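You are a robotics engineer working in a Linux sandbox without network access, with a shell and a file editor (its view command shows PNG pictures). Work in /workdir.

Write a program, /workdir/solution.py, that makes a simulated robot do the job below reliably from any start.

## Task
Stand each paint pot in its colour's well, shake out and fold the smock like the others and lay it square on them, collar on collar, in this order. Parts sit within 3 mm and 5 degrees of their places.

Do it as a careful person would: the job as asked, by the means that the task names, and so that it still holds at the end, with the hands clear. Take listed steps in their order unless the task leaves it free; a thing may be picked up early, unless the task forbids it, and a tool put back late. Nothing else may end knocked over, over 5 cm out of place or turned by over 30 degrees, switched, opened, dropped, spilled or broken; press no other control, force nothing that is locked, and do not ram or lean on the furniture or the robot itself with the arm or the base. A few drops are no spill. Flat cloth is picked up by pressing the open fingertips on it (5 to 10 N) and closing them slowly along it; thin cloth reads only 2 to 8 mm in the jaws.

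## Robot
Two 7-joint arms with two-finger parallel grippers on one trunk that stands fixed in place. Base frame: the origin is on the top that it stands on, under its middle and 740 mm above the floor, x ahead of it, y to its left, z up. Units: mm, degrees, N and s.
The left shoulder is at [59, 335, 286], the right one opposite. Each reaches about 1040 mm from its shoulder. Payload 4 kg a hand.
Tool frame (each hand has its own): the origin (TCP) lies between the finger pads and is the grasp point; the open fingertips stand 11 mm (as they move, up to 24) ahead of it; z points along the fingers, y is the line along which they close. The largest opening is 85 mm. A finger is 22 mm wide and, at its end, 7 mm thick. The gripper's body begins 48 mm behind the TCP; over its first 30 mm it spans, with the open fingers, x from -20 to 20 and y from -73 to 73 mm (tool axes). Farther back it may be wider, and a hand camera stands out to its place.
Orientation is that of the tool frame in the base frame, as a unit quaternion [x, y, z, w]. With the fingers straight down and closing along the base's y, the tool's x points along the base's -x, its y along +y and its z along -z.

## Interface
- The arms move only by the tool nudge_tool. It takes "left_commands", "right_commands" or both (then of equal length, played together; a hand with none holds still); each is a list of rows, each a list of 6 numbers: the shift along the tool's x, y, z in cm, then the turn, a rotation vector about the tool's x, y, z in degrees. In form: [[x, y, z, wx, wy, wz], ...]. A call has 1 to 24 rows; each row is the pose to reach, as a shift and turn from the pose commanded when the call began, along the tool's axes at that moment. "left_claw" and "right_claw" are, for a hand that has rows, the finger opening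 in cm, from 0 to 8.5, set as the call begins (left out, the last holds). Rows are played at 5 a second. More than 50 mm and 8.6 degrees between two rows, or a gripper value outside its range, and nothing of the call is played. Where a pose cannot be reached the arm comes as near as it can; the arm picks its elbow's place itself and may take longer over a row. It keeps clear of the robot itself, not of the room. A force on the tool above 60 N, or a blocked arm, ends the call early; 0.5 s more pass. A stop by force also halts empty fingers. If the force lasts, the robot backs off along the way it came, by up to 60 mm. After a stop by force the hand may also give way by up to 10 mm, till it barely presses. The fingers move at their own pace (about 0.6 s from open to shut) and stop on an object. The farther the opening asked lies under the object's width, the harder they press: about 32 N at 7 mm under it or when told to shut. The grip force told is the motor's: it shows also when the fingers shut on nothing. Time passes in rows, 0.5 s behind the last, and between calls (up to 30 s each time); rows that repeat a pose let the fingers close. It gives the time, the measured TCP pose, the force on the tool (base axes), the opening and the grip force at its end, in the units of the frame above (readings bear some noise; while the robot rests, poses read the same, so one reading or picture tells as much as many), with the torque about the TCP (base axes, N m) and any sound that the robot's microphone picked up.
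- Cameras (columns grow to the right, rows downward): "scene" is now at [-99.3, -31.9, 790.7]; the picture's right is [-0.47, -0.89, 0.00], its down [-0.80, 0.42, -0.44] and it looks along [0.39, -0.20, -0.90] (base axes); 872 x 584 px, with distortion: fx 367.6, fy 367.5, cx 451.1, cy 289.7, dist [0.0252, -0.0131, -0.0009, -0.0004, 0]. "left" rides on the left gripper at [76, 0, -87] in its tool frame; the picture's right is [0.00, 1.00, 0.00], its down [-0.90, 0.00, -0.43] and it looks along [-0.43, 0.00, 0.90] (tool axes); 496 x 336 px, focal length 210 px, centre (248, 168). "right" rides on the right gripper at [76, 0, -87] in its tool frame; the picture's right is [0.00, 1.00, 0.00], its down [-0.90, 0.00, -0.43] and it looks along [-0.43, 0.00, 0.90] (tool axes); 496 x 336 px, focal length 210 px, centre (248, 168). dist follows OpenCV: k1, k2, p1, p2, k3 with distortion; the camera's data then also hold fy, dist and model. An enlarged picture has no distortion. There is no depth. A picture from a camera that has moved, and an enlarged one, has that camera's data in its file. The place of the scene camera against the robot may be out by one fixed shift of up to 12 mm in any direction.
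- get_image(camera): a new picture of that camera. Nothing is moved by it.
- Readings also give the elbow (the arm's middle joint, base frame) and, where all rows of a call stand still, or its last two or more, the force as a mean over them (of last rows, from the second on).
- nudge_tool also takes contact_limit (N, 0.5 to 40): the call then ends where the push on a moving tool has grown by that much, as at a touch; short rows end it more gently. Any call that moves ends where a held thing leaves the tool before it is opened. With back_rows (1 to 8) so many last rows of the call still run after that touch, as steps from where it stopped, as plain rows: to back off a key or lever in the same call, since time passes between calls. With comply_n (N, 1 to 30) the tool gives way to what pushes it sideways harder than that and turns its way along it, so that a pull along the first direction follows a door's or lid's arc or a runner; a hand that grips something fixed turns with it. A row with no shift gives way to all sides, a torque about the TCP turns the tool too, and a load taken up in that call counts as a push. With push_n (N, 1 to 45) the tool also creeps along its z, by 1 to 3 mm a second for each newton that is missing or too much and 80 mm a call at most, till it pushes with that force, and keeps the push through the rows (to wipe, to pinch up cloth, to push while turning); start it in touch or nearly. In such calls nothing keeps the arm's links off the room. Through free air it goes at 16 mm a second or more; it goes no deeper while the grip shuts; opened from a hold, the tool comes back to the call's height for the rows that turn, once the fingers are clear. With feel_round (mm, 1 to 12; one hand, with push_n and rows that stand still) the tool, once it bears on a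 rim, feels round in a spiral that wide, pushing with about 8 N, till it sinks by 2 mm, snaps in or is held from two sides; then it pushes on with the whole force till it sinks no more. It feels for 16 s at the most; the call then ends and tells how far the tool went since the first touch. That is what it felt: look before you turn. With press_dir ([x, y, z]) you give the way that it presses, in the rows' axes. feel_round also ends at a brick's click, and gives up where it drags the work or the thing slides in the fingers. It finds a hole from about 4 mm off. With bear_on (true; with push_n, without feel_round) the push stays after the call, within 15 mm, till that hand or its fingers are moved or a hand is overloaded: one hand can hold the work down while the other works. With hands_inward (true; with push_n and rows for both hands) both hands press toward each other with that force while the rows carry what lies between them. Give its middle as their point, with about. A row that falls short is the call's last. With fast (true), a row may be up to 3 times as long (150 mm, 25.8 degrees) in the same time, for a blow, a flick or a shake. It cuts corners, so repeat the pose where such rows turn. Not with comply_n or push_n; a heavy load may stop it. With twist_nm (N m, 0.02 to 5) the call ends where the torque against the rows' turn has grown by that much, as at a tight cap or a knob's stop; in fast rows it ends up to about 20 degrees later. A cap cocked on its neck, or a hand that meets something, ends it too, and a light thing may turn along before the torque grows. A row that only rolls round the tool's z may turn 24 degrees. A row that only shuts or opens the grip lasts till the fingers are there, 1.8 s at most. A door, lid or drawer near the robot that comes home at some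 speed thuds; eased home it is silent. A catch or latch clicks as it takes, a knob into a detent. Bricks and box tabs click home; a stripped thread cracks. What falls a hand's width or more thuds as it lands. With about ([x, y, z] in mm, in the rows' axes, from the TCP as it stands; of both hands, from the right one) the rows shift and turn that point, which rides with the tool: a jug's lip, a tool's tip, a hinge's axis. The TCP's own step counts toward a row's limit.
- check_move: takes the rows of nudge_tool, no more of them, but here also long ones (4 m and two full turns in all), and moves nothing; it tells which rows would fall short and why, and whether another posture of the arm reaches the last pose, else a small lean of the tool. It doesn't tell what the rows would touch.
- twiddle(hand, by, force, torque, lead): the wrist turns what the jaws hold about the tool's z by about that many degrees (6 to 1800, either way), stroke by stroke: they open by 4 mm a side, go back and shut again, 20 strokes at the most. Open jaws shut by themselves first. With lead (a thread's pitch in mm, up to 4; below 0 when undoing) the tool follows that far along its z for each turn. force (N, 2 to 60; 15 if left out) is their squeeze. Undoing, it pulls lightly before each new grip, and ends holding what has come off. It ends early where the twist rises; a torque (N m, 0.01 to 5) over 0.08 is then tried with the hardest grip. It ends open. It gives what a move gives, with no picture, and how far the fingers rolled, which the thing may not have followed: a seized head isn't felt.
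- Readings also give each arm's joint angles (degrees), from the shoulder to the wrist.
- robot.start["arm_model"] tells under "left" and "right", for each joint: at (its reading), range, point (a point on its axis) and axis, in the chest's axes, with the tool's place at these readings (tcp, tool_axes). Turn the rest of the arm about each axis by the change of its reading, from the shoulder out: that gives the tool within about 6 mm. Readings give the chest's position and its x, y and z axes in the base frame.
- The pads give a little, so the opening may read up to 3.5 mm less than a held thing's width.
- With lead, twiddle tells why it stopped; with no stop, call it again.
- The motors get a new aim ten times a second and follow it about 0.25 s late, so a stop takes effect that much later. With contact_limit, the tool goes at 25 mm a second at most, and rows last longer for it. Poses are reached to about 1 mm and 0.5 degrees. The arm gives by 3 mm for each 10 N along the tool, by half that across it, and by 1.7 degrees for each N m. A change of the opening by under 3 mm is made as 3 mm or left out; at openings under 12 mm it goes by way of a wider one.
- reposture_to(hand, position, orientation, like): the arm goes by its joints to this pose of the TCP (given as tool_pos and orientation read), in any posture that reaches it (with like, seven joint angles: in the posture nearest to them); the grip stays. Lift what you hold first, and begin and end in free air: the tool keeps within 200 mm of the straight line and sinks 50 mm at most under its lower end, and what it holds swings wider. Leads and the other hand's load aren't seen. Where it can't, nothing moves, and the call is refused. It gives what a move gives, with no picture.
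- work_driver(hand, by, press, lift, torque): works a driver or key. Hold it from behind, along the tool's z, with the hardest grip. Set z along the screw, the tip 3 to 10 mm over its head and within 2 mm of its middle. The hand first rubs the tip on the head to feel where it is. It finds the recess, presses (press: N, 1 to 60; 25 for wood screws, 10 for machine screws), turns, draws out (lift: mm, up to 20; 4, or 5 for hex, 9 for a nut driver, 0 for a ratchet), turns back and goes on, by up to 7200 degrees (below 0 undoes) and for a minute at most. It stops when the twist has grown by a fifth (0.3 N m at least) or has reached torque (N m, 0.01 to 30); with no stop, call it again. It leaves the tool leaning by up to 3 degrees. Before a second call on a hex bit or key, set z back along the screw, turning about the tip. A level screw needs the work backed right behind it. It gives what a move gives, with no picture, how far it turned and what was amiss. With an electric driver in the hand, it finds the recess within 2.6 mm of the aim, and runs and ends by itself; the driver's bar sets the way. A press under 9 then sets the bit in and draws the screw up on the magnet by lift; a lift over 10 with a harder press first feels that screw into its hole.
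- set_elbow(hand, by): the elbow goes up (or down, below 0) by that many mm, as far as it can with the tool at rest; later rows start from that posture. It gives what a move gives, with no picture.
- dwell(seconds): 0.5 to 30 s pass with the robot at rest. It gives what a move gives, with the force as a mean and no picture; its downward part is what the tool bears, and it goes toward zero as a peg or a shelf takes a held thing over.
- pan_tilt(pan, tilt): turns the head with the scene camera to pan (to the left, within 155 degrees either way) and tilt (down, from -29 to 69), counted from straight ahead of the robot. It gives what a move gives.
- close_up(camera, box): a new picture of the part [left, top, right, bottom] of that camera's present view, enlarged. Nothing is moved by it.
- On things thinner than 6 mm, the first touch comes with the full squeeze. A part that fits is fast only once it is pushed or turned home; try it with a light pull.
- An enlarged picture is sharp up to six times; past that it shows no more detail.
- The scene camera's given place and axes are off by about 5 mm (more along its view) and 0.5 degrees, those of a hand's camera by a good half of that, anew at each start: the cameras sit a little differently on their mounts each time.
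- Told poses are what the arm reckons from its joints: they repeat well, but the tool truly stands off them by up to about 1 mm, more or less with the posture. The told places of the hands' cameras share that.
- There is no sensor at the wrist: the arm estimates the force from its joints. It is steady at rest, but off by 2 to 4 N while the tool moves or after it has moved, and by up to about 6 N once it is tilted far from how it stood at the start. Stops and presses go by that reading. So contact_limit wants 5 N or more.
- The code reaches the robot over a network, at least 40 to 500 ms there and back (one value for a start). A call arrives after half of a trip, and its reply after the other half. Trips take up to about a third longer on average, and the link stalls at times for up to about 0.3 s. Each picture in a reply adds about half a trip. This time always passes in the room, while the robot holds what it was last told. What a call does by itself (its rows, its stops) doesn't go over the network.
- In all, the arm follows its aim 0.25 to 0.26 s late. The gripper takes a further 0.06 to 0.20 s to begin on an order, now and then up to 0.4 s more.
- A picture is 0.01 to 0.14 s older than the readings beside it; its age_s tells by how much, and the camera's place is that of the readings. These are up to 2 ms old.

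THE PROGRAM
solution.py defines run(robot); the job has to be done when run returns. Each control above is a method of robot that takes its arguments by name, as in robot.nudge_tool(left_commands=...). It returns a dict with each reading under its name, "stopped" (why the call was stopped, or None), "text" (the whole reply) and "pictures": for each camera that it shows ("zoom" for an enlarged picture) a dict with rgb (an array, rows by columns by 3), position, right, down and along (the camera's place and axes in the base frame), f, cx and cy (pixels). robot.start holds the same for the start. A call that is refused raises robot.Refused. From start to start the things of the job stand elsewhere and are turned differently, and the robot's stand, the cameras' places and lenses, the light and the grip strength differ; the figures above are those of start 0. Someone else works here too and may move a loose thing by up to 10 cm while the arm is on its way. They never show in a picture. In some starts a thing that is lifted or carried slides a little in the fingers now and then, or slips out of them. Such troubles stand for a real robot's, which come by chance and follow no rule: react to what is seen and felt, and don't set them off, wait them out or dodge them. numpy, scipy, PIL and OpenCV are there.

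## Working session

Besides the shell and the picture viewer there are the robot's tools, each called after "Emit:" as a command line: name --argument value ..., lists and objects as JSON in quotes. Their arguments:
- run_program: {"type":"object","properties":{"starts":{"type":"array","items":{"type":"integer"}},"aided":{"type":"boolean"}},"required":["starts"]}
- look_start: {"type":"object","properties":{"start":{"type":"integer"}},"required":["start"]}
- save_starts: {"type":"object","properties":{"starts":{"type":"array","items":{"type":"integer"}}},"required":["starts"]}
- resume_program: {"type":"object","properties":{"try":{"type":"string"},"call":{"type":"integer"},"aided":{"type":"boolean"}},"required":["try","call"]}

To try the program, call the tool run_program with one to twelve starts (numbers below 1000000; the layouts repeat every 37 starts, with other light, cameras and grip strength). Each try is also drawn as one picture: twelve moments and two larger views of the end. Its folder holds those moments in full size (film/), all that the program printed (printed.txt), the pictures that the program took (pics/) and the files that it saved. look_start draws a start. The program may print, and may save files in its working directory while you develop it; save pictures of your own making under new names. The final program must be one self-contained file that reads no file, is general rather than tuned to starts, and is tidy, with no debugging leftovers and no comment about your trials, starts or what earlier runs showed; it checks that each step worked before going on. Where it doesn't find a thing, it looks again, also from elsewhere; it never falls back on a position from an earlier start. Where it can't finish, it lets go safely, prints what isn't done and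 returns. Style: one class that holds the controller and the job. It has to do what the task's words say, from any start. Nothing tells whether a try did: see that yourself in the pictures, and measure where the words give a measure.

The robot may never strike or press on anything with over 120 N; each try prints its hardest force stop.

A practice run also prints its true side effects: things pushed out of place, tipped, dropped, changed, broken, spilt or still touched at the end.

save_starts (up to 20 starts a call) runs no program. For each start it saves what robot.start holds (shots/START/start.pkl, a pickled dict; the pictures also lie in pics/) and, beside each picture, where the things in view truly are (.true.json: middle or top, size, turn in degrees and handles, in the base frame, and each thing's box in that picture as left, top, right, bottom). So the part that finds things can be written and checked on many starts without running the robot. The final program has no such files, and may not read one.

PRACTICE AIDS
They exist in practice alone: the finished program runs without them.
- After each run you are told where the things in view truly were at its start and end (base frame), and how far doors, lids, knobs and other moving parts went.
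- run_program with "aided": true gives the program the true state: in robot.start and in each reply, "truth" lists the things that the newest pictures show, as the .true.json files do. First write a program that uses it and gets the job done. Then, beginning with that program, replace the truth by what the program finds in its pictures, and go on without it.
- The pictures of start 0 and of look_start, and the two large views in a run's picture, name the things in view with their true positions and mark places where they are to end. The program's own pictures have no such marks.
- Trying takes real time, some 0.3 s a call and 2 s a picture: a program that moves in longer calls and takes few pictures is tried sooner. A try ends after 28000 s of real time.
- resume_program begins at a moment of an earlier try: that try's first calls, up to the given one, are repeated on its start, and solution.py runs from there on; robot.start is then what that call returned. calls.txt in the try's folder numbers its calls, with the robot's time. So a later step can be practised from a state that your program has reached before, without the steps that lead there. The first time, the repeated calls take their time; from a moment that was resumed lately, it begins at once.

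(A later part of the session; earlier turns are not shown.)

```bash
cd /workdir; cat src/a_head.py src/b_core.py
```

```text
"""Stand the paint pots in their wells, then shake out, fold and stack the smock.

Lengths are in mm and angles in degrees, in the robot's base frame. A hand pose is
[x, y, z, yaw, lean x, lean y]: the point of the shut fingertips, the heading of the
camera side with the fingers down, and the way the fingers then swing from the vertical.
"""
import itertools

import cv2
import numpy as np
from scipy.optimize import least_squares
from scipy.spatial.transform import Rotation

HANDS = ('left', 'right')
OTHER = {'left': 'right', 'right': 'left'}

# The robot
UPPER_ARM, FOREARM, WRIST_TO_TIP, TCP_TO_TIP, PAD_TO_TIP = 421, 314, 334, 24, 12
CAMERA_FROM_TIP = np.array([76., 0., -111.])
HAND_BALLS = np.array([[0, 0, -20, 22], [0, 0, -60, 40], [0, 0, -110, 42], [72, 0, -111, 32], [45, 0, -160, 50]])
ARM_RADIUS, ARM_GAP = 48, 45
CLEAR_ROWS = 0.57   # share of a hand camera's rows that the fingers never cover

# The pots and their holder
COLOURS = ('red', 'orange', 'green', 'blue', 'black')
POT_RADIUS, POT_HEIGHT, LID_RADIUS, LID_HEIGHT = 17.5, 45, 18.7, 10.5
HOLE_RADIUS, RING_RADIUS, BOARD_TOP, WELL_FLOOR, HOLDER_TOP = 18.2, 24, 9, 17.5, 27
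PAD_HEIGHT = 39     # where the pads grip a standing pot, over its foot
CARRY_HEIGHT = 105

# The smocks. Points on one are given from the middle of its hem: to the side, then toward the collar.
HALF_OUTLINE = np.array([[0, 0], [160, 0], [158, 255], [190, 228], [245, 300], [140, 373], [52, 422], [0, 412]])
FOLDED, PILE_BOARD, PILE_TOP = np.array([189, 229]), np.array([220, 270]), 51
SLEEVE_GRIP = 195   # how far to the side a sleeve is pinched


def heading(angle):
    return np.array([np.cos(np.radians(angle)), np.sin(np.radians(angle))])


def bearing(vector):
    return np.degrees(np.arctan2(vector[1], vector[0]))


def wrap(angle):
    return (angle + 180) % 360 - 180


def across(vector):
    return np.array([-vector[1], vector[0]])


def norm(vector):
    return np.linalg.norm(vector, axis=-1)


def placed(points, frame):
    """Plane points from a frame [x, y, heading], whose second axis has that heading, in the base frame."""
    return frame[:2] + np.asarray(points) @ [heading(frame[2] - 90), heading(frame[2])]


def local(points, frame):
    return (points - frame[:2]) @ np.array([heading(frame[2] - 90), heading(frame[2])]).T


def pose(point, z, yaw, lean=(0, 0)):
    return np.array([point[0], point[1], z, yaw, lean[0], lean[1]], float)


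def swing(lean):
    return Rotation.from_rotvec([lean[1], -lean[0], 0], degrees=True).as_matrix()


def axes(p):
    """The tool's axes at a pose, as the columns of a matrix."""
    c, s = heading(p[3])
    return swing(p[4:]) @ np.array([[c, s, 0], [s, -c, 0], [0, 0, -1]])


def pose_of(tip, frame):
    """The pose with these tool axes and this fingertip point."""
    flat = norm(frame[:2, 2])
    lean = frame[:2, 2] / max(flat, 1e-9) * np.degrees(np.arctan2(flat, -frame[2, 2]))
    return pose(tip, tip[2], bearing(swing(lean).T @ frame[:, 0]), lean)


def lifted(points, z):
    points = np.asarray(points, float)
    return np.concatenate([points, np.full(points.shape[:-1] + (1,), float(z))], -1)


def project(picture, points):
    """Pixel places of points in space; far outside the picture for those it can't show."""
    rays = np.asarray(points, float) - picture['position']
    depth = np.maximum(rays @ picture['along'], 1e-3)
    x, y = rays @ picture['right'] / depth, rays @ picture['down'] / depth
    r2 = np.minimum(x * x + y * y, 3)
    k1, k2, p1, p2, k3 = picture.get('dist', np.zeros(5))
    gain = 1 + k1 * r2 + k2 * r2 ** 2 + k3 * r2 ** 3
    x, y = np.clip(x, -5, 5), np.clip(y, -5, 5)
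    x, y = x * gain + 2 * p1 * x * y + p2 * (r2 + 2 * x * x), y * gain + p1 * (r2 + 2 * y * y) + 2 * p2 * x * y
    return np.stack([picture['cx'] + picture['f'] * x, picture['cy'] + picture.get('fy', picture['f']) * y], -1)


def sample(picture, points):
    """Colours at a grid of points in space, with the table's colour as 1; NaN where unseen."""
    uv = project(picture, points).astype(np.float32)
    return cv2.remap(picture['tones'], uv[..., 0], uv[..., 1], cv2.INTER_LINEAR,
                     borderMode=cv2.BORDER_CONSTANT, borderValue=(np.nan,) * 3)


def grid(centre, reach, step):
    """A square grid of plane points; x grows with the row and y with the column."""
    line = np.arange(-reach, reach + step / 2, step)
    return np.stack(np.meshgrid(centre[0] + line, centre[1] + line, indexing='ij'), -1)


def coloured(tones, name):
    """Mask of the samples that have a material's colour."""
    r, g, b = np.moveaxis(tones, -1, 0)
    if name == 'red':
        return (g < 0.5 * r) & (b < 0.55 * r) & (b > 0.7 * g) & (r > 0.35)
    if name == 'orange':
        return (g < 0.64 * r) & (b < 0.34 * r) & (b < 0.68 * g) & (r > 0.45)
    if name == 'green':
        return (r < 0.82 * g) & (b < 0.8 * g) & (g > 0.2)
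    if name == 'blue':
        return (r < 0.72 * b) & (g < 0.76 * b) & (b > 0.35)
    if name == 'black':
        return (r < 0.58) & (g < 0.48) & (b < 0.52) & (np.ptp(tones, axis=-1) < 0.16)
    if name == 'beech':
        return (g > 0.53 * r) & (g < 0.72 * r) & (b >= 0.34 * r) & (b < 0.58 * r) & (r > 0.7)
    if name == 'wood':
        return (g > 0.53 * r) & (g < 0.88 * r) & (b >= 0.34 * r) & (b < 0.78 * r)
    return (abs(r - g) < 0.04 * g) & (abs(b - g) < 0.08 * g) & (g > 0.45)


def disc(radius):
    line = np.arange(-int(radius), int(radius) + 1)
    return (np.hypot(line[:, None], line) <= radius).astype(np.uint8)


def tidy(mask, close, opening):
    """Bridges gaps and drops specks of these radii (in cells)."""
    mask = cv2.morphologyEx(mask.astype(np.uint8), cv2.MORPH_CLOSE, disc(close))
    return cv2.morphologyEx(mask, cv2.MORPH_OPEN, disc(opening)) > 0


def yellow(tones):
    """Mask of the cloth in a grid of colours; against wood it has to be the stronger in colour."""
    r, g, b = np.moveaxis(tones, -1, 0)
    strength = 1 - 2 * b / (r + g + 1e-3)
    wood = cv2.dilate(tidy((strength > 0.16) & (strength < 0.45), 0, 3).astype(np.uint8), disc(3))
    return (strength > 0.31 + 0.16 * wood) & (g > 0.64 * r) & (g < 0.98 * r) & (r > 0.2)


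def blobs(mask):
    """The connected parts of a mask, with their holes filled, the largest first."""
    outlines = cv2.findContours(mask.astype(np.uint8), cv2.RETR_EXTERNAL, cv2.CHAIN_APPROX_NONE)[0]
    outlines = sorted(outlines, key=cv2.contourArea, reverse=True)[:8]
    return [cv2.drawContours(np.zeros(mask.shape, np.uint8), [o], 0, 1, -1) > 0 for o in outlines]


def rim(mask):
    return mask & (cv2.erode(mask.astype(np.uint8), disc(1)) == 0)


def climb(score, starts, steps, halvings=4):
    """The best of some rows of parameters, improved in ever smaller steps, and its score."""
    starts = np.asarray(starts, float)
    best = starts[score(starts).argmax()]
    moves = np.array(list(itertools.product((0, -1, 1), repeat=len(best)))) * steps
    for _ in range(60):
        scores = score(best + moves)
        best = best + moves[scores.argmax()]
        if scores.argmax() == 0:
            moves, halvings = moves / 2, halvings - 1
            if halvings < 0:
                break
    return best, scores.max()


def contrast(picture, points, normals, palest=np.inf):
    """How clearly the picture shows an edge along each row of points in space, where the inside isn't too pale."""
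    steps = [norm(np.log((sample(picture, points + gap * normals) + 0.05)
                         / (sample(picture, points - gap * normals) + 0.05))) for gap in (0.4, 1, 2.5)]
    inside = sample(picture, points - 1.5 * normals).min(-1) < palest
    return (inside * np.tanh(np.nan_to_num(steps) * 1.5)).mean((0, 2))


def fit_circle(picture, guess, reach, radii, free_height=False):
    """Middle and contrast of level circles about one point within reach of a guess."""
    normals = np.tile(lifted(heading(np.arange(0, 360, 7.5)).T, 0), (len(radii), 1))
    outline = np.repeat(radii, 48)[:, None] * normals
    return climb(lambda middles: contrast(picture, middles[:, None] + outline, normals),
                 lifted(grid(guess, reach, 1).reshape(-1, 2), guess[2]), [0.5, 0.5, 4 * free_height])


def fit_held_pot(picture, foot, frame):
    """Shift (along x and z of a frame) from its expected foot, and contrast, of a pot that is gripped along y."""
    lid, base = (lifted(heading(angles).T, 0) for angles in (np.r_[130:231:5], np.r_[-50:51:5]))
    outline = np.vstack([LID_RADIUS * lid + [0, 0, POT_HEIGHT - 0.5], POT_RADIUS * base + [0, 0, 0.5]]) @ frame.T
    normals = np.vstack([lid, base]) @ frame.T

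    def score(shifts):
        points = foot + (shifts @ frame[:, ::2].T)[:, None] + outline
        return contrast(picture, points, normals, 0.6) - abs(shifts) @ [1 / 100, 1 / 45]

    return climb(score, list(itertools.product(range(-9, 10), range(-14, 10))), [0.5, 0.5])


def fit_lying_pot(picture, guess):
    """Middle, heading of the lid and contrast of a lying pot that is seen from above."""
    along = np.linspace(-POT_HEIGHT / 2 + 2, POT_HEIGHT / 2 - 1.5, 16)
    radii = np.where(along > POT_HEIGHT / 2 - LID_HEIGHT, LID_RADIUS, POT_RADIUS)
    arc = heading(np.linspace(25, 155, 8)).T
    outline = np.vstack([np.c_[along, side * radii, 0 * along + 2, np.tile([0, side, 0], (16, 1))] for side in (-1, 1)]
                        + [np.c_[np.full(8, end * POT_HEIGHT / 2), radius * arc, np.tile([end, 0, 0], (8, 1))]
                           for end, radius in ((-1, POT_RADIUS - 1), (1, LID_RADIUS - 1))])

    def score(pots):
        turns = Rotation.from_euler('z', pots[:, 3:], degrees=True).as_matrix().transpose(0, 2, 1)
        return contrast(picture, pots[:, None, :3] + outline[:, :3] @ turns, outline[:, 3:] @ turns)

    starts = [[*point, LID_RADIUS, angle] for point in grid(guess, 6, 3).reshape(-1, 2) for angle in range(0, 180, 9)]
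    first = climb(score, starts, [1, 1, 3, 3])
    return max(first, climb(score, [first[0] + [0, 0, 0, 180]], [1, 1, 3, 3]), key=lambda fit: fit[1])


def smock_distance(points):
    """How far points in a smock's own frame lie outside (or, below 0, inside) its flat outline."""
    points = np.stack([abs(points[..., 0]), points[..., 1]], -1)[..., None, :]
    starts, edges = HALF_OUTLINE[:-1], np.diff(HALF_OUTLINE, axis=0)
    offsets = points - starts
    shares = np.clip((offsets * edges).sum(-1) / (edges ** 2).sum(-1), 0, 1)
    rising = offsets[..., 1] / np.where(edges[:, 1], edges[:, 1], 1e-9)
    crossings = ((rising >= 0) & (rising < 1) & (rising * edges[:, 0] > offsets[..., 0])).sum(-1)
    return norm(offsets - shares[..., None] * edges).min(-1) * (1 - 2 * (crossings % 2))


def mirrored(points, offset, angle):
    """Plane points mirrored in the line that lies this far along a heading, and their distance past it."""
    normal = np.moveaxis(heading(angle), 0, -1)
    past = (points * normal).sum(-1) - offset
    return points - 2 * past[..., None] * normal, past


def fit_smock(outline, creases):
    """Fits a smock with one fold to outline points; gives its frame, the fold (offset, heading) and the misfit."""
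    middle = outline.mean(0)
    outline = outline[::max(1, len(outline) // 110)] - middle
    distances = smock_distance(grid((0, 230), 600, 3)).astype(np.float32)

    def score(shapes):
        x, y, turn, offset, angle = shapes.T[..., None]
        images, past = mirrored(outline, offset, angle)
        c, s = heading(turn)
        layers = []
        for dx, dy in ((p[..., 0] - x, p[..., 1] - y) for p in (outline, images)):
            row, column = (((600 + d) / 3).astype(np.float32) for d in (dx * s - dy * c, dx * c + dy * s))
            layers.append(cv2.remap(distances, column, row, cv2.INTER_LINEAR, borderMode=cv2.BORDER_REPLICATE))
        return -np.minimum(abs(np.maximum(np.minimum(*layers), past)), 22).mean(-1)

    fits = []
    for offset, angle in creases:
        offset -= middle @ heading(angle)
        for sector in range(0, 360, 60):
            starts = [[*(heading(angle) * (offset - depth) + heading(angle + 90) * aside), turn, offset, angle]
                      for turn in range(sector, sector + 60, 6) for depth in range(0, 240, 15) for aside in range(-60, 61, 20)]
            fits.append(climb(score, starts, [6, 6, 3, 4, 2], 2))
    (x, y, turn, offset, angle), fit = max(fits, key=lambda fit: fit[1])
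    return np.r_[middle + [x, y] - 230 * heading(turn), turn], (offset + middle @ heading(angle), angle), -fit


def long_sides(cells):
    """The three longest straight sides of a patch's hull, each as offset and outward heading."""
    hull = cv2.approxPolyDP(cv2.convexHull(cells.astype(np.float32)), 10, True)[:, 0].astype(float)
    sides = sorted(zip(hull, np.roll(hull, -1, 0)), key=lambda side: -norm(side[1] - side[0]))[:3]
    angles = [bearing(b - a) + 90 * np.sign(across(b - a) @ (a - cells.mean(0))) for a, b in sides]
    return [(a @ heading(angle), angle) for (a, _), angle in zip(sides, angles)]


def outline_of(points, known, cloth):
    """The points round a patch, but for those where it goes on out of sight."""
    row, column = cv2.findContours(cloth.astype(np.uint8), cv2.RETR_EXTERNAL, cv2.CHAIN_APPROX_NONE)[0][0][:, 0, ::-1].T
    clear = cv2.erode(known.astype(np.uint8), disc(2))[row, column] > 0
    return points[row[clear], column[clear]]


def seams(picture, frame):
    """How much a folded smock shows of the dark lines of a neckband at the end that its frame points to."""
    tones = sample(picture, lifted(placed(grid((0, 0), 45, 1) * [1, 0.6] + [0, 68], frame), PILE_TOP))
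    light = cv2.blur(np.nan_to_num(tones[..., 0]), (1, 5))
    lines = cv2.morphologyEx(light, cv2.MORPH_BLACKHAT, np.ones((1, 13), np.uint8))
    plain = cv2.erode(yellow(tones).astype(np.uint8), disc(6))
    return (plain * lines).mean()


def boxed(cells, rough):
    """The frame (at the middle of its low end, about along a heading) and the width and length of an oblong patch."""
    angle = rough + (cv2.minAreaRect(cells.astype(np.float32))[2] - rough + 45) % 90 - 45
    flat = local(cells, np.r_[0, 0, angle])
    low, high = np.percentile(flat[:, 0], [2, 98])
    middle, width = (low + high) / 2, (high - low) / 0.96
    end = flat[abs(flat[:, 0] - middle) < 20, 1].min(initial=flat[:, 1].mean())
    return np.r_[placed([middle, end], np.r_[0, 0, angle]), angle], np.array([width, flat[:, 1].max() - end])

class Job:
    """The controller and the job."""

    def __init__(self, robot):
        self.robot = robot
        self.state = robot.start
        chest = np.array(self.state['chest position'])
        models = self.state['arm_model']
        self.shoulder = {h: chest + [*models[h]['point'][0][:2], models[h]['point'][1][2]] for h in HANDS}
        self.handed = {h: np.sign(models[h]['axis'][0][2]) for h in HANDS}
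        self.table_colour = {}
        self.mount_error = {}
        self.scene_shift = np.zeros(3)
        self.last_hand, self.lid_width = 'right', 2 * LID_RADIUS
        self.forward = self.leftward = self.far = self.left = None
        self.wells, self.pots, self.seated = {}, {}, set()
        self.pile = self.smock = None
        self.blocked = []

    # ---------------------------------------------------------------- arms

    def call(self, control, **arguments):
        reply = getattr(self.robot, control)(**arguments)
        if 'left_tool_pos' in reply:
            self.state = reply
        return reply

    def where(self, hand):
        frame = Rotation.from_quat(self.state[hand + '_orientation']).as_matrix()
        return pose_of(np.array(self.state[hand + '_tool_pos']) + TCP_TO_TIP * frame[:, 2], frame)

    def width(self, hand):
        return self.state[hand + '_grip_width']

    def posture(self, hand, p):
        """Elbow, wrist and the wrist's bend and roll at a pose, with the elbow at its highest."""
        fingers = axes(p)[:, 2]
        wrist = p[:3] - WRIST_TO_TIP * fingers
        span = wrist - self.shoulder[hand]
        length = np.clip(norm(span), UPPER_ARM - FOREARM + 1, UPPER_ARM + FOREARM - 1)
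        corner = np.arccos((UPPER_ARM ** 2 + length ** 2 - FOREARM ** 2) / (2 * UPPER_ARM * length))
        rise = np.arctan2(span[2], norm(span[:2])) + corner
        elbow = self.shoulder[hand] + UPPER_ARM * np.r_[np.cos(rise) * heading(bearing(span)), np.sin(rise)]
        bend = np.degrees(np.arccos(np.clip(fingers @ (wrist - elbow) / norm(wrist - elbow), -1, 1)))
        return elbow, wrist, bend, wrap(p[3] - bearing(span))

    def slack(self, hand, p):
        """By how much a pose keeps inside each of the arm's limits."""
        elbow, wrist, bend, _ = self.posture(hand, p)
        span = wrist - self.shoulder[hand]
        return np.array([norm(span) - 268, 705 - norm(span), norm(span[:2]) - 200, 3 * (111 - bend),
                         norm(wrist[:2] - self.shoulder[OTHER[hand]][:2]) - 200, norm(wrist[:2]) - 90])

    def in_reach(self, hand, p):
        return self.slack(hand, p).min() > 0

    def gap(self, poses):
        """The least distance between the two arms, each taken as a chain of balls."""
        balls = []
        for hand, p in poses.items():
            joints = [self.shoulder[hand] * [1, 1, 0], self.shoulder[hand], *self.posture(hand, p)[:2], p[:3] - 150 * axes(p)[:, 2]]
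            balls.append(np.vstack([np.linspace(joints[:-1], joints[1:], 9).reshape(-1, 3), p[:3] + HAND_BALLS[:, :3] @ axes(p).T]))
        radii = np.r_[np.full(36, ARM_RADIUS), HAND_BALLS[:, 3]]
        return (norm(balls[0][:, None] - balls[1]) - radii[:, None] - radii).min()

    def feasible(self, poses):
        """The poses, leaned by as little as brings them in reach and keeps the arms apart."""
        poses = {h: self.reachable(h, p) for h, p in poses.items()}
        if len(poses) == 1 or self.gap(poses) > ARM_GAP - 3:
            return poses

        def leaned(leans):
            return {h: pose_of(p[:3], swing(lean) @ axes(p)) for (h, p), lean in zip(poses.items(), leans.reshape(2, 2))}

        def strain(leans):
            slack = [self.slack(h, p) - 4 for h, p in leaned(leans).items()]
            return np.r_[leans / 5, np.minimum(np.r_[self.gap(leaned(leans)) - ARM_GAP, np.ravel(slack)], 0)]

        return leaned(least_squares(strain, np.zeros(4), x_scale=10, max_nfev=20).x)

    def reachable(self, hand, p):
        """The pose, leaned toward or away from the shoulder by as little as brings it in reach."""
        outward = heading(bearing(p[:2] - self.shoulder[hand][:2]))
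        frame = axes(p)
        for angle in sorted(range(-50, 86, 2), key=abs):
            leaned = pose_of(p[:3], swing(outward * angle) @ frame)
            if self.in_reach(hand, leaned):
                return leaned
        return p

    def between(self, hand, a, b, share):
        """A pose on the way from a to b; the wrist turns the way that stays inside its range."""
        roll = [self.posture(hand, p)[3] for p in (a, b)]
        swept = wrap((b[3] - roll[1]) - (a[3] - roll[0]))
        step = b - a
        step[3] = roll[1] - roll[0] + swept
        return a + share * step

    def rows(self, ways, step, turn):
        """Poses of equal number for the hands, through their waypoints, in steps that the arm takes."""
        path = [{h: self.where(h) for h in ways}]

        def steps(goals, slack):
            first, last = path[-1], self.feasible(goals)
            count = max(1, int(np.ceil(max(self.stride(first[h], last[h], step, turn) for h in ways) - slack)))
            return [{h: self.between(h, first[h], last[h], (i + 1) / count) for h in ways} for i in range(count)]

        for waypoints in zip(*ways.values()):
            for marks in steps(dict(zip(ways, waypoints)), 0):
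                path += steps(marks, 0.05)
        return {h: [row[h] for row in path[1:]] for h in ways}

    @staticmethod
    def stride(a, b, step, turn):
        first, second = axes(a), axes(b)
        shift = norm(b[:3] - a[:3] - TCP_TO_TIP * (second[:, 2] - first[:, 2]))
        angle = np.degrees(np.arccos(np.clip((np.trace(first.T @ second) - 1) / 2, -1, 1)))
        return max(shift / step, angle / turn)

    def play(self, paths, claws=None, **options):
        """Plays poses as rows; returns why the robot stopped, if it did."""
        for first in range(0, len(next(iter(paths.values()))), 24):
            arguments = dict(options)
            for hand, path in paths.items():
                here = self.where(hand)
                frame = axes(here)
                arguments[hand + '_commands'] = [
                    [*(frame.T @ (p[:3] - here[:3] - TCP_TO_TIP * (axes(p)[:, 2] - frame[:, 2])) / 10).tolist(),
                     *Rotation.from_matrix(frame.T @ axes(p)).as_rotvec(degrees=True).tolist()]
                    for p in path[first:first + 24]]
                if claws and hand in claws:
                    arguments[hand + '_claw'] = claws[hand] / 10
            try:
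                stopped = self.call('nudge_tool', **arguments)['stopped']
            except self.robot.Refused as refusal:
                stopped = str(refusal)
            if stopped:
                return stopped
        return None

    def move(self, ways, claws=None, step=44, turn=7.5, rest=0, **options):
        """Takes hands through waypoints; true if they arrive."""
        ways = {h: [w] if isinstance(w, np.ndarray) else w for h, w in ways.items()}
        paths = {h: path + path[-1:] * rest for h, path in self.rows(ways, step, turn).items()}
        if self.play(paths, claws, **options):
            return False
        return all(self.stride(self.where(h), path[-1], 12, 4) < 1 for h, path in paths.items())

    def grip(self, claws, rows=1, **options):
        arguments = {h + '_commands': [[0] * 6] * rows for h in claws}
        arguments.update({h + '_claw': width / 10 for h, width in claws.items() if width is not None})
        return self.call('nudge_tool', **arguments, **options)

    def raise_elbow(self, hand):
        """Brings back an elbow that has drifted to the side or behind the shoulder, or a wrist that has bent over."""
        here, joints = self.where(hand), self.state[hand + '_joint angles']
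        if (joints[5] < 0 or joints[1] < 3 and here[2] > 300) and self.state[hand + '_gripper_force'] < 5:
            if here[2] < 170:
                self.move({hand: pose(here, 180, here[3], here[4:])})
            self.unwind(hand)
        elif norm(self.posture(hand, here)[0] - self.state[hand + '_elbow']) > 90:
            try:
                self.call('set_elbow', hand=hand, by=250)
            except self.robot.Refused:
                pass

    def travel(self, hand, goal, claw=None, height=130):
        """Takes one hand to a pose, over the things on the table."""
        self.raise_elbow(hand)
        here = self.where(hand)
        way = [goal]
        if norm(goal[:2] - here[:2]) > 15 or abs(wrap(goal[3] - here[3])) > 15:
            way = [pose(p, height, p[3], p[4:]) for p in (here, goal) if p[2] < height - 5] + way
        return self.move({hand: way}, None if claw is None else {hand: claw})

    def rest_pose(self, hand):
        """Where a hand waits: high over the table, clear of the pots and of the wall on the left."""
        base = self.shoulder[hand][:2]
        middle = self.holder() @ self.leftward
        side = min(middle + 380, self.left - 150) if hand == 'left' else middle - 420
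        offset = np.clip(side - base @ self.leftward, *((-60, 300) if hand == 'left' else (-300, 0)))
        point = base + self.spot(np.sqrt(420 ** 2 - offset ** 2), offset)
        return pose(point, 330, bearing(point - base))

    def park(self, hand):
        goal = self.rest_pose(hand)
        if norm(self.where(hand)[:3] - goal[:3]) > 40 and not self.travel(hand, goal, 85):
            self.unwind(hand)

    def unwind(self, hand):
        """Goes by the joints to the rest pose, with the elbow up and the wrist in mid range."""
        goal = self.rest_pose(hand)
        elbow, wrist, bend, _ = self.posture(hand, goal)
        slope = np.degrees(np.arccos((elbow - self.shoulder[hand])[2] / UPPER_ARM))
        joints = [self.handed[hand] * goal[3], slope, 0, 180 - bend - slope, 0, bend, 0]
        try:
            self.call('reposture_to', hand=hand, position=(goal[:3] + [0, 0, TCP_TO_TIP]).tolist(),
                      orientation=Rotation.from_matrix(axes(goal)).as_quat().tolist(), like=list(map(float, joints)))
        except self.robot.Refused:
            self.move({hand: goal})

    # ---------------------------------------------------------------- cameras

    def camera_pose(self, hand, point, height, yaw, pitch=0):
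        """The pose that puts a hand's camera at this height over a point."""
        p = pose(point, height, yaw, heading(yaw) * pitch)
        for _ in range(3):
            p[:3] = np.r_[point, height] - axes(p) @ CAMERA_FROM_TIP
            p = self.reachable(hand, p)
        return p

    def view_pose(self, hand, point, height, yaw):
        """A pose whose camera, at this height, has a point in the middle of its free view, from as steeply as it can."""
        outward = heading(bearing(point[:2] - self.shoulder[hand][:2]))
        poses = []
        for angle in sorted(range(-30, 50, 2), key=abs):
            frame = swing(outward * angle) @ axes(pose(point, 0, yaw, heading(yaw) * 5))
            sight = frame @ [-0.16, 0, 1]
            poses.append(pose_of(point + sight / sight[2] * (height - point[2]) - frame @ CAMERA_FROM_TIP, frame))
        return next((p for p in poses if self.in_reach(hand, p)), poses[0])

    def corrected(self, picture, error):
        """A hand camera's picture with the error of its mount (shift, turn; camera axes) taken out."""
        frame = np.array([picture[k] for k in ('right', 'down', 'along')]).T
        right, down, along = (frame @ Rotation.from_rotvec(error[3:], degrees=True).as_matrix()).T
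        return dict(picture, position=picture['position'] + frame @ error[:3], right=right, down=down, along=along)

    def prepared(self, camera, picture, whole):
        """Adds a picture's colours as shares of the table's, which takes out the light and the cast."""
        rgb = cv2.GaussianBlur(picture['rgb'].astype(np.float32), (0, 0), 0.7)
        if whole:
            points = grid((200, -100), 900, 15)
            bare = norm(points - [150, -100]) < 450 if self.far is None else self.on_table(points, 20)
            seen = sample(dict(picture, tones=rgb), lifted(points, 0))[bare]
            r, g, b = seen.T
            seen = seen[(r < 1.14 * g) & (r > 0.75 * g) & (b > 0.68 * g) & (b < 1.1 * g) & (g > 70)]
            if len(seen) > 60 or camera not in self.table_colour:
                self.table_colour[camera] = np.median(seen if len(seen) else rgb.reshape(-1, 3), 0)
        picture = dict(picture, tones=rgb / self.table_colour[camera])
        if camera == 'scene':
            return dict(picture, position=picture['position'] + self.scene_shift)
        return self.corrected(picture, self.mount_error[camera]) if camera in self.mount_error else picture

    def look(self, camera):
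        picture = self.prepared(camera, self.call('get_image', camera=camera)['pictures'][camera], True)
        if camera != 'scene':
            picture['tones'][int(CLEAR_ROWS * len(picture['tones'])):] = np.nan
        return picture

    def enlarge(self, camera, picture, point, reach):
        """A close-up of what lies within reach of a point that the picture shows."""
        corners = project(picture, lifted(grid(point, reach, 2 * reach), point[2])).reshape(-1, 2)
        size = picture['tones'].shape[1::-1]
        low = np.clip(corners.min(0), 0, np.subtract(size, 24))
        box = [*low, *np.clip(corners.max(0), low + 24, size)]
        reply = self.call('close_up', camera=camera, box=[int(x) for x in box])
        return self.prepared(camera, reply['pictures']['zoom'], False)

    # ---------------------------------------------------------------- the table

    def on_table(self, points, margin=0):
        """Which plane points lie between the robot and the table's far edge."""
        ahead = points @ self.forward
        return (ahead > self.far - 760) & (ahead < self.far - margin)

    def spot(self, ahead, aside):
        """The plane point with these coordinates along the table's axes."""
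        return ahead * self.forward + aside * self.leftward

    def find_table(self, picture):
        """Finds the table's far edge and its axes; true if a long straight edge shows."""
        points = grid((200, -150), 1100, 4)
        tones = sample(picture, lifted(points, 0))
        top = np.any(blobs(tidy(coloured(tones, 'table'), 2, 4))[:2], 0)
        inside = cv2.erode(np.isfinite(tones[..., 0]).astype(np.uint8), disc(4)) > 0
        border = points[rim(top) & inside]
        best = 0
        for angle in np.arange(-60, 60, 0.25):
            counts, steps = np.histogram(border @ heading(angle), np.arange(250, 1000, 3))
            counts = np.convolve(counts, [1, 2, 1], 'same')
            if counts.max() > best:
                best, self.forward, self.far = counts.max(), heading(angle), steps[counts.argmax()] + 3.5
        self.leftward = across(self.forward)
        bare = tidy(coloured(tones, 'table'), 1, 6) & self.on_table(points, 30)
        self.left = np.percentile(points[bare] @ self.leftward, 99.5) if bare.any() else 0
        return best > 100
```

```bash
cd /workdir; cat src/c_pots.py src/z_note.py; cat dev/build.py dev/trace.py dev/res.py dev/full.py
```

```text
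    # ---------------------------------------------------------------- finding pots and wells

    def find_wells(self, picture):
        """The rough middle of each coloured well that the picture shows in the beech holder."""
        points = grid((300, 0), 500, 2)
        tones = sample(picture, lifted(points, HOLDER_TOP))
        beech = (coloured(tones, 'beech') & self.on_table(points, 20)).astype(np.float32)
        near = cv2.filter2D(beech, -1, disc(45) / disc(45).sum())
        holder = norm(points - points.reshape(-1, 2)[near.argmax()]) < 130
        inner = np.pad(disc(12), 4).astype(np.float32)
        outer = disc(16) - np.pad(disc(13), 3).astype(np.float32)
        surround = cv2.filter2D(beech, -1, outer / outer.sum())
        wells = {}
        for colour in COLOURS:
            mask = tidy(coloured(tones, colour), 2, 1).astype(np.float32)
            score = (cv2.filter2D(mask, -1, inner / inner.sum() - outer / outer.sum()) + surround / 2) * holder
            if score.max() > 0.8:
                wells[colour] = points.reshape(-1, 2)[score.argmax()]
        return wells

    def find_pots(self, picture):
        """The rough middle of each pot that the picture shows outside its well."""
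        middle = np.mean(list(self.wells.values()), 0)
        points = grid(middle, 600, 2.5)
        tones = sample(picture, lifted(points, 28))
        free = self.on_table(points, -45)
        for well in self.wells.values():
            free &= norm(points - well) > RING_RADIUS + 7
        pots = {}
        for colour in set(COLOURS) - self.seated:
            found = [points[b] for b in blobs(tidy(coloured(tones, colour) & free, 5, 3))]
            found = [p.mean(0) for p in found if 100 < len(p) < 620 and norm(p - p.mean(0)).max() < 52]
            found = [p for p in found if norm(p - [-30, 0]) > 115]
            if found:
                pots[colour] = min(found, key=lambda p: norm(p - self.pots.get(colour, middle)))
        return pots

    def survey(self):
        """Finds the table and the wells with the head camera, turning it if need be; true if found."""
        for view in (None, (0, 60), (-30, 55), (25, 55)):
            if view:
                self.call('pan_tilt', pan=view[0], tilt=view[1])
            picture = self.look('scene')
            if self.find_table(picture):
                self.wells = self.find_wells(picture)
                if len(self.wells) == len(COLOURS):
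                    return True
        return False

    def holder(self):
        return np.mean(list(self.wells.values()), 0)

    def ring(self, picture, colour):
        """The middle of a well's ring in a close view, or None."""
        centre, clearness = fit_circle(picture, np.r_[self.wells[colour], HOLDER_TOP], 8, [HOLE_RADIUS, RING_RADIUS])
        inside = coloured(sample(picture, lifted(grid(centre, 16, 2), HOLDER_TOP)), colour)
        self.note('ring', colour, centre, round(clearness, 2), inside.mean().round(2))
        return centre[:2] if clearness > 0.4 and inside.mean() > 0.25 else None

    def calibrate(self, hand):
        """Finds how a hand's camera sits on its mount, and the wells, from three views of the holder."""
        rough = self.holder()
        outward = bearing(rough - self.shoulder[hand][:2])
        sightings = []
        for turn, height in ((-75, 280), (0, 400), (75, 280), (0, 250)):
            self.travel(hand, self.view_pose(hand, np.r_[self.holder(), HOLDER_TOP], height, outward + turn), 85)
            picture = self.look(hand)
            self.wells.update(self.find_wells(picture))
            picture = self.enlarge(hand, picture, np.r_[self.holder(), HOLDER_TOP], 100)
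            rings = {colour: self.ring(picture, colour) for colour in COLOURS}
            sightings += [(picture, COLOURS.index(colour), project(picture, np.r_[centre, HOLDER_TOP]))
                          for colour, centre in rings.items() if centre is not None]

        def misfit(unknown):
            wells = lifted(unknown[6:].reshape(-1, 2), HOLDER_TOP)
            off = [(project(self.corrected(picture, unknown[:6]), wells[index]) - pixel) / picture['f'] * 260
                   for picture, index, pixel in sightings]
            return np.concatenate(off + [unknown[:3] / 30, unknown[3:6] / 3])

        if len(sightings) < 10 or len({index for _, index, _ in sightings}) < len(COLOURS):
            return False
        fit = least_squares(misfit, np.r_[np.zeros(6), np.ravel([self.wells[c] for c in COLOURS])],
                            loss='cauchy', f_scale=0.5)
        self.wells = dict(zip(COLOURS, fit.x[6:].reshape(-1, 2)))
        if not self.mount_error:
            self.scene_shift = np.r_[self.holder() - rough, 0]
            self.far += self.scene_shift[:2] @ self.forward
        self.mount_error[hand] = fit.x[:6]
        self.note('calibrate', hand, len(sightings), fit.x, np.abs(fit.fun[:-6]).max(), self.scene_shift)
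        return True

    def hover(self, hand, point, yaw=None, carrying=False):
        """Brings a hand's camera straight over a point, facing a way that keeps the point in view."""
        outward = bearing(point - self.shoulder[hand][:2])
        yaws = [outward + turn for turn in (0, 50, -50, 90, -90, 130, -130)]
        if yaw is not None:
            yaws.insert(0, yaw)
        poses = [self.camera_pose(hand, point, 215, angle, 5) for angle in yaws]
        poses = [p for p in poses if p[4:] @ heading(p[3]) > 0 and norm(p[:2]) > 125] or poses
        self.travel(hand, min(poses, key=lambda p: max(norm(p[4:]), 12)), None if carrying else 85, CARRY_HEIGHT)
        return self.look(hand)

    def measure_pot(self, hand, colour):
        """A pot's middle and, if it lies, the heading of its lid; None if it isn't where it was seen."""
        guess = self.pots[colour]
        for _ in range(4):
            picture = self.hover(hand, guess)
            points = grid(guess, 150, 1.5)
            mask = coloured(sample(picture, lifted(points, 35)), colour) & self.on_table(points, -45)
            mask &= norm(points - self.wells[colour]) > RING_RADIUS + 4
            found = [points[b] for b in blobs(tidy(tidy(mask, 1, 3), 7, 5))]
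            found = [p.mean(0) for p in found if 200 < len(p) < 2200]
            guess = min(found, key=lambda p: norm(p - guess), default=guess)
            if norm(guess - picture['position'][:2]) < 13:
                zoom = self.enlarge(hand, picture, np.r_[guess, 35], 45)
                lid, roundness = fit_circle(zoom, np.r_[guess, POT_HEIGHT + 5], 8 if found else 18, [LID_RADIUS], True)
                barrel, straightness = fit_lying_pot(zoom, guess)
                self.note('pot', colour, lid, round(roundness, 2), barrel, round(straightness, 2))
                if max(roundness, straightness) < 0.5:
                    return None
                around = sample(zoom, lifted(grid(guess, 32, 4), 0))
                on_wood = coloured(around, 'wood').sum() > coloured(around, 'table').sum() and self.on_table(guess, 40)
                if roundness < straightness:
                    return np.r_[barrel[:2], LID_RADIUS + BOARD_TOP * on_wood], barrel[3]
                foot = min((0, BOARD_TOP, HOLDER_TOP)[int(on_wood):], key=lambda z: abs(z + POT_HEIGHT - lid[2]))
                return np.r_[lid[:2], foot + POT_HEIGHT / 2], None
        return None

    # ---------------------------------------------------------------- moving pots

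    def room(self, p, opening, colour):
        """How far the hand at a pose stays from the mast and from all pots but one."""
        half = opening / 2
        hand = [[x, side * y, z] for side in (-1, 1) for x, y, z in (
            (-11, half + 3, -1), (11, half + 3, -1), (0, half + 14, -9), (-11, half + 14, -9), (11, half + 14, -9),
            (0, half + 22, -35), (0, 60, -72), (95, 20, -99), (60, 20, -99), (-55, 20, -106), (80, 45, -150))]
        points = p[:3] + hand @ axes(p).T
        others = [self.wells[c] if c in self.seated else self.pots.get(c) for c in COLOURS if c != colour]
        gaps = [np.maximum(norm(points[:, :2] - other) - LID_RADIUS, points[:, 2] - 58).min()
                for other in others if other is not None]
        return min(gaps + [norm(points[:, :2]).min() - 75])

    def best_pose(self, hand, colour, point, pitch, yaws, opening):
        """Of the poses with the pads on a point, the one with most room and least twist, and its cost."""
        best = (np.inf, None)
        for yaw in yaws:
            p = pose(point, point[2], yaw, heading(yaw) * pitch)
            p[:3] += PAD_TO_TIP * axes(p)[:, 2]
            roll = abs(self.posture(hand, p)[3])
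            if roll < 150 and self.in_reach(hand, p) and self.in_reach(hand, p + [0, 0, 70, 0, 0, 0]):
                cost = roll / 30 + 3 * max(0, 9 - self.room(p, opening, colour))
                cost += sum(60 for h, q in self.blocked if h == hand and self.stride(p, q, 30, 22) < 1)
                best = min(best, (cost, p), key=lambda option: option[0])
        return best

    def free_spots(self, colour):
        """Bare places on the table, with room to turn a pot, that both arms reach."""
        spots = grid(self.holder(), 420, 35).reshape(-1, 2)
        beside = abs((spots - self.holder()) @ self.leftward)
        good = self.on_table(spots, 135) & (beside > 210) & (beside < 360) & (norm(spots) > 270)
        good &= (spots - self.holder()) @ self.forward > -60
        for other in set(self.pots) - self.seated - {colour}:
            good &= norm(spots - self.pots[other]) > 160
        return sorted(spots[good], key=lambda spot: norm(spot - [330, 0]))[:4]

    @staticmethod
    def righting_grip(middle, lid):
        """Pad point, pitch and yaws of the slanted grip from which a lying pot can be turned upright."""
        return np.r_[middle[:2] + 12 * heading(lid), LID_RADIUS + 3], -35, [lid]

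    def routes(self, hand, colour, middle, lid):
        """Ways to bring a pot nearer to its well: cost, pick and place pose, width, and whether it is the well."""
        around = np.arange(0, 360, 15)
        spots = self.free_spots(colour)
        pitches = (0, 10, -10, 20, -20, 30)
        legs = []
        if lid is None:
            for pitch in pitches:
                pick = (middle + [0, 0, PAD_HEIGHT - POT_HEIGHT / 2], pitch, around, 38)
                legs.append((0, pick, (np.r_[self.wells[colour], WELL_FLOOR + PAD_HEIGHT], pitch, around), True))
                legs += [(40, pick, (np.r_[spot, PAD_HEIGHT], pitch, around), False) for spot in spots[:1]]
        else:
            for spot in spots[:2]:
                fit = np.array([self.best_pose(hand, colour, *self.righting_grip(spot, a), 48)[0] < 9 for a in around])
                headings = around[fit & np.roll(fit, 1) & np.roll(fit, -1)]
                for pitch, turn in itertools.product(pitches, (0, 90, 180, 270)):
                    height = LID_RADIUS + 5 + abs(pitch) / 6
                    width = POT_HEIGHT if turn % 180 else 37
                    pick = (middle + [0, 0, height - LID_RADIUS], pitch, [lid + turn], width)
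                    legs.append((width, pick, (np.r_[spot, height], pitch, headings + turn), False))
            if middle[2] < LID_RADIUS + 1 and norm(middle[:2] - self.holder()) > 190:
                pick = (*self.righting_grip(middle, lid), 38)
                legs += [(0, pick, (np.r_[spot, POT_HEIGHT / 2 + 12], 55, around), False) for spot in spots]
        for cost, (pads, pitch, yaws, width), place, home in legs:
            first = self.best_pose(hand, colour, pads, pitch, yaws, width + 10)
            second = self.best_pose(hand, colour, *place, width + 8)
            yield cost + abs(pitch) / 3 + first[0] + second[0], first[1], second[1], width, home

    def way_up(self, hand, colour, pick, width):
        """Poses that lift a pot; near the table's edge it is first drawn in, where there is room, so it can't fall off."""
        start = pick + [0, 0, 12, 0, 0, 0]
        short = 150 - (self.far - pick[:2] @ self.forward)
        others = np.reshape([point for c, point in self.pots.items() if c != colour] + list(self.wells.values()), (-1, 1, 2))
        way = [start]
        for share, turn in itertools.product((1, 0.6), (0, 25, -25, 50, -50)):
            path = np.linspace(start, start + np.r_[share * short * (np.tan(np.radians(turn)) * self.leftward - self.forward), 10, 0, 0, 0], 8)
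            if short > 10 and norm(path[1:, :2] - others).min() > 55 and all(
                    self.room(p, width, colour) > 3 and self.in_reach(hand, p) for p in path[1:]):
                way.append(path[-1])
                break
        return way + [pose(way[-1], CARRY_HEIGHT, pick[3], pick[4:])]

    def take_pot(self, hand, colour, pick, width):
        """Grips a pot and lifts it; true if it is in the fingers."""
        back = -axes(pick)[:, 2]
        above = pick + np.r_[back * 45, 0, 0, 0]
        if not (self.travel(hand, above, width + 12, CARRY_HEIGHT) and self.move({hand: pick}, step=12)):
            self.blocked.append((hand, pick))
            return False
        self.grip({hand: width - 9}, 2)
        return (abs(self.width(hand) - width) < 5 and self.move({hand: self.way_up(hand, colour, pick, width)}, step=25)
                and abs(self.width(hand) - width) < 5)

    def holds_pot(self, hand):
        return self.width(hand) > 32

    def lower(self, hand, place, gap):
        """Lowers a held pot, slowly over the last gap, till it bears; gives how far above the place that is."""
        above = place + [0, 0, gap, 0, 0, 0]
        if self.travel(hand, above + [0, 0, 15, 0, 0, 0], height=CARRY_HEIGHT) and self.move({hand: above}, step=8, rest=1):
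            self.move({hand: place - [0, 0, 6, 0, 0, 0]}, step=3, contact_limit=6)
        elif self.holds_pot(hand):
            self.blocked.append((hand, place))
        return self.where(hand)[2] - place[2]

    def let_go(self, hand, opening):
        """Opens the fingers a little and draws them back along their own axis."""
        here = self.where(hand)
        self.grip({hand: opening}, 2)
        clear = here - np.r_[axes(here)[:, 2] * 40, 0, 0, 0]
        self.move({hand: [clear, pose(clear, max(clear[2], CARRY_HEIGHT), clear[3], clear[4:])]}, step=30)

    def aim_pot(self, hand, colour, place, slack):
        """The place pose set right by a look at the well and at the held pot; None if the pot has slid."""
        picture = self.hover(hand, self.wells[colour], place[3], True)
        if not self.holds_pot(hand):
            return None
        self.wells[colour] = self.find_wells(picture).get(colour, self.wells[colour])
        centre = self.ring(self.enlarge(hand, picture, np.r_[self.wells[colour], HOLDER_TOP], 35), colour)
        if centre is None:
            return None
        self.wells[colour] = centre
        here = self.where(hand)
        upright = axes(place) @ axes(here).T
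        frame = upright.T @ Rotation.from_euler('z', place[3], degrees=True).as_matrix()
        foot = here[:3] - PAD_TO_TIP * axes(here)[:, 2] - PAD_HEIGHT * frame[:, 2]
        shift, clearness = fit_held_pot(self.enlarge(hand, picture, foot + [0, 0, 25], 35), foot, frame)
        self.note('held', colour, shift, round(clearness, 2))
        if clearness > 0.45:
            if norm(shift) > slack:
                return None
            foot = foot + frame[:, ::2] @ shift
        return np.r_[np.r_[centre, WELL_FLOOR] - upright @ (foot - here[:3]), place[3:]]

    def seat_pot(self, hand, colour, place, slack):
        """Lowers the held pot into its well, feeling for it if it meets the rim; true once it is in."""
        goal = self.aim_pot(hand, colour, place, slack)
        if goal is None:
            return False
        depth = HOLDER_TOP - WELL_FLOOR
        if self.lower(hand, goal, depth + 4) > depth - 2.5 and self.holds_pot(hand):
            self.note('rim', colour, self.where(hand) - goal)
            self.grip({hand: None}, 2, push_n=7, feel_round=3, press_dir=(-axes(goal)[2]).tolist())
        self.note('seat', colour, self.where(hand) - goal)
        self.wells[colour] = self.wells[colour] + (self.where(hand) - goal)[:2]
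        return self.holds_pot(hand) and self.where(hand)[2] - goal[2] < depth - 2.5

    def put_aside(self, hand, colour, pick, tip_over):
        """Sets the held pot down on a free spot, upright or else so slanted that it comes to lie."""
        pitch = pick[4:] @ heading(pick[3])
        height, pitch = (33, max(pitch, 0) + 62) if tip_over else (PAD_HEIGHT, pitch)
        options = [self.best_pose(hand, colour, np.r_[spot, height], pitch, np.arange(0, 360, 15), 50)
                   for spot in self.free_spots(colour)]
        cost, place = min(options, key=lambda option: option[0], default=(np.inf, None))
        self.lower(hand, pick if cost == np.inf else place, 20)

    def stands_in_well(self, hand, colour):
        """Looks from a slant, which tells a pot in the well from an empty well or one on its rim."""
        top, yaw = np.r_[self.wells[colour], WELL_FLOOR + POT_HEIGHT], self.where(hand)[3]
        self.travel(hand, self.camera_pose(hand, top[:2] + 70 * heading(yaw), 240, yaw), height=CARRY_HEIGHT)
        lid, roundness = fit_circle(self.enlarge(hand, self.look(hand), top, 40), top, 4, [LID_RADIUS], True)
        self.note('seated', colour, lid - top, round(roundness, 2))
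        return roundness > 0.4 and norm(lid[:2] - top[:2]) < 6 and abs(lid[2] - top[2]) < 6

    def look_for_pots(self):
        """Parks both hands and looks for the pots, with the head and then from above with the hands."""
        for hand in HANDS:
            self.park(hand)
        self.pots = self.find_pots(self.look('scene'))
        for hand, ahead, aside in (('left', 120, 200), ('right', 120, -200), ('right', -60, -60)):
            if len(self.pots) + len(self.seated) < len(COLOURS):
                point = self.holder() + self.spot(ahead, aside)
                self.travel(hand, self.view_pose(hand, np.r_[point, 0], 520, bearing(self.forward)), 85)
                self.pots = {**self.find_pots(self.look(hand)), **self.pots}
                self.park(hand)

    def advance_pot(self, colour, earlier_moves):
        """Takes a pot one move nearer to its well; false if it has to be looked for again."""
        def cheapest(hand, middle, lid):
            route = min(self.routes(hand, colour, middle, lid), key=lambda r: r[0], default=(np.inf,))
            return (route[0] + 4 * (hand != self.last_hand), hand) + route[1:]

        hand = min(cheapest(h, np.r_[self.pots[colour], 27], None) for h in HANDS)[1]
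        for _ in HANDS:
            self.park(OTHER[hand])
            found = self.measure_pot(hand, colour)
            if not found:
                return False
            self.last_hand, self.pots[colour] = hand, found[0][:2]
            cost, hand, *route = min(cheapest(h, *found) for h in HANDS)
            if hand == self.last_hand:
                break
        self.note('route', colour, cost, hand, route)
        if cost == np.inf or hand != self.last_hand:
            return False
        pick, place, width, home = route
        if not self.take_pot(hand, colour, pick, width):
            if self.holds_pot(hand):
                self.lower(hand, pick, 5)
            self.let_go(hand, width + 12)
            return False
        if found[1] is None:
            self.lid_width = max(self.lid_width, self.width(hand))
        upside_down = found[1] is None and self.width(hand) < self.lid_width - 1.6
        if home and not upside_down and self.seat_pot(hand, colour, place, 4 + earlier_moves):
            self.let_go(hand, 46)
            if self.stands_in_well(hand, colour):
                self.seated.add(colour)
                del self.pots[colour]
            return colour in self.seated
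        if self.holds_pot(hand) and (home or upside_down):
            self.put_aside(hand, colour, pick, upside_down)
        elif self.holds_pot(hand):
            self.lower(hand, place, 14)
        arrived, here = self.holds_pot(hand), self.where(hand)
        self.pots[colour] = (here[:3] - PAD_TO_TIP * axes(here)[:, 2])[:2]
        self.let_go(hand, width + 14)
        return arrived

    def stand_pots(self):
        """Stands every pot in its well; true if all are there."""
        for hand in HANDS:
            self.park(OTHER[hand])
            if not (self.calibrate(hand) or self.calibrate(hand)):
                return False
        self.look_for_pots()
        moves = dict.fromkeys(COLOURS, 0)
        while waiting := [c for c in self.pots if moves[c] < 10]:
            colour = min(waiting, key=lambda c: (not 0 < moves[c] < 5, norm(self.pots[c] - self.holder())))
            if not self.advance_pot(colour, moves[colour]):
                self.look_for_pots()
            moves[colour] += 1
        return len(self.seated) == len(COLOURS)

    def note(self, *things):
        pass

    def keep(self, *things, **more):
        pass

    def memo(self):
        pass
import sys, glob
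src=''.join(open(f).read() for f in sorted(glob.glob('/workdir/src/*.py')))
open('/workdir/dev/job.py','w').write(src)
if len(sys.argv)>1:
    if sys.argv[1]=='final': open('/workdir/solution.py','w').write(src)
    else: open('/workdir/solution.py','w').write(src+'\n'+open('/workdir/dev/trace.py').read()+open('/workdir/dev/res.py').read()+'\n'+open(sys.argv[1]).read())
import time, pickle, os
np.set_printoptions(precision=1, suppress=True, linewidth=220)
def log(*a, **k):
    with open('log.txt', 'a') as f: print(*a, file=f)
class Traced(Job):
    n = 0; truth = None; quiet = False; t0 = time.time()
    def __init__(s, robot):
        if 'arm_model' not in robot.start:
            robot.start['arm_model'] = pickle.load(open('/workdir/shots/1/start.pkl', 'rb'))['arm_model']
        s.truth = robot.start.get('truth')
        super().__init__(robot)
    def call(s, control, **k):
        t = time.time()
        try: o = super().call(control, **k)
        except s.robot.Refused as e:
            log(f'[-] {control} REFUSED {e}', flush=True); raise
        s.n += 1
        if o.get('truth'): s.truth = o['truth']
        msg = f'[{s.n}] {control} {k.get("camera", "")} real={time.time()-t:.1f}/{time.time()-s.t0:.0f}'
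        if 'left_tool_pos' in o:
            msg += f' t={o["t"]} {o["stopped"] or ""} ' + ' '.join(f'{a}={v}' for a, v in k.items() if 'commands' not in a and a not in ('position', 'orientation', 'like'))
            for h in HANDS:
                if h+'_commands' in k or k.get('hand') == h:
                    msg += f'\n      {h[0].upper()} n={len(k.get(h+"_commands", []))} {s.where(h)} w={o[h+"_grip_width"]} F={o[h+"_wrist_force"]} q={[round(x) for x in o[h+"_joint angles"]]}'
            extra = [l for l in o['text'].split('\n') if l.split(':')[0] not in o and l != o['stopped']]
            if extra: msg += '\n      ' + ' | '.join(extra)
        elif control == 'check_move': msg += ' ' + o['text']
        log(msg)
        return o
    def move(s, ways, *a, **k):
        ok = super().move(ways, *a, **k)
        if not ok: log('   SHORT', {h: (w if isinstance(w, np.ndarray) else w[-1]) for h, w in ways.items()}, flush=True)
        return ok
    def note(s, *things): log('NOTE', *things)
    def keep(s, name, picture, **more):
        p = {k: v for k, v in picture.items() if k != 'tones'}
        p.update(more, truth=s.truth, table=dict(s.table_colour), state={k: v for k, v in s.state.items() if k != 'pictures'})
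        pickle.dump(p, open(f'{s.n:03d}_{name}.pkl', 'wb'))
    def memo(s):
        s.grip({'right': None})
        s.at = {k: s.state[k] for k in ('t', 'left_tool_pos', 'right_tool_pos')}
        pickle.dump({k: v for k, v in s.__dict__.items() if k not in ('robot', 'state', 'truth')}, open(f'memo_{s.n:03d}.pkl', 'wb'))
    def recall(s, path):
        s.__dict__.update(pickle.load(open(path, 'rb')))
import glob
def resumed(robot):
    j = Traced(robot)
    best = (1e9, None)
    for f in glob.glob('/workdir/runs/*/memo_*.pkl'):
        if int(f.split('/')[3][:3]) < 29: continue
        near = [g for g in glob.glob(f.rsplit('/', 1)[0] + '/[0-9]*.pkl') if abs(int(g.rsplit('/', 1)[1][:3]) - int(f[-7:-4])) <= 1]
        m = pickle.load(open(f, 'rb'))
        s = m.get('at') or (pickle.load(open(near[-1], 'rb'))['state'] if near else None)
        if s is None: continue
        d = sum(norm(np.subtract(s[h + '_tool_pos'], robot.start[h + '_tool_pos'])) for h in HANDS) + abs(s['t'] - robot.start['t'])
        best = min(best, (d, f))
    j.recall(best[1]); log('MEMO', best)
    return j
def watch(j, target, frm=-100, dist=330, lean=65):
    """puts the left hand where its camera sees the target from the side"""
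    d = np.r_[heading(frm) * np.sin(np.radians(lean)), -np.cos(np.radians(lean))]
    tip = np.array(target, float) - d * dist + [0, 0, 0]
    j.travel('left', pose(tip, max(tip[2], 90), frm, heading(frm) * lean), 85, 200)
def snap(j, name, target=None, reach=170, cam='left'):
    p = j.call('get_image', camera=cam)['pictures'][cam]
    if target is not None:
        c = project(p, np.array(target, float)); r = reach * p['f'] / norm(np.array(target) - p['position'])
        h, w = p['rgb'].shape[:2]
        box = [max(0, c[0] - r * 1.3), max(0, c[1] - r * .9), min(w, c[0] + r * 1.3), min(h, c[1] + r * .9)]
        if box[2] - box[0] > 20 and box[3] - box[1] > 20:
            p = j.call('close_up', camera=cam, box=[int(x) for x in box])['pictures']['zoom']
    p['rgb'] = cv2.resize(p['rgb'], (496, int(496 * p['rgb'].shape[0] / p['rgb'].shape[1])))
    j.keep(name, p, raw=True)
def tell(j, what):
    t = [t for t in j.truth or [] if 'smock' in t['name']]
    log('TRUTH', what, t)
def final(j):
    j.keep('final', j.overlook(j.pile[:2], -90), centre=j.pile[:2], z=70, reach=180); tell(j, 'final')
def run(robot):
    j = Traced(robot)
    j.run()
    log('TRUTH end', j.truth)
```

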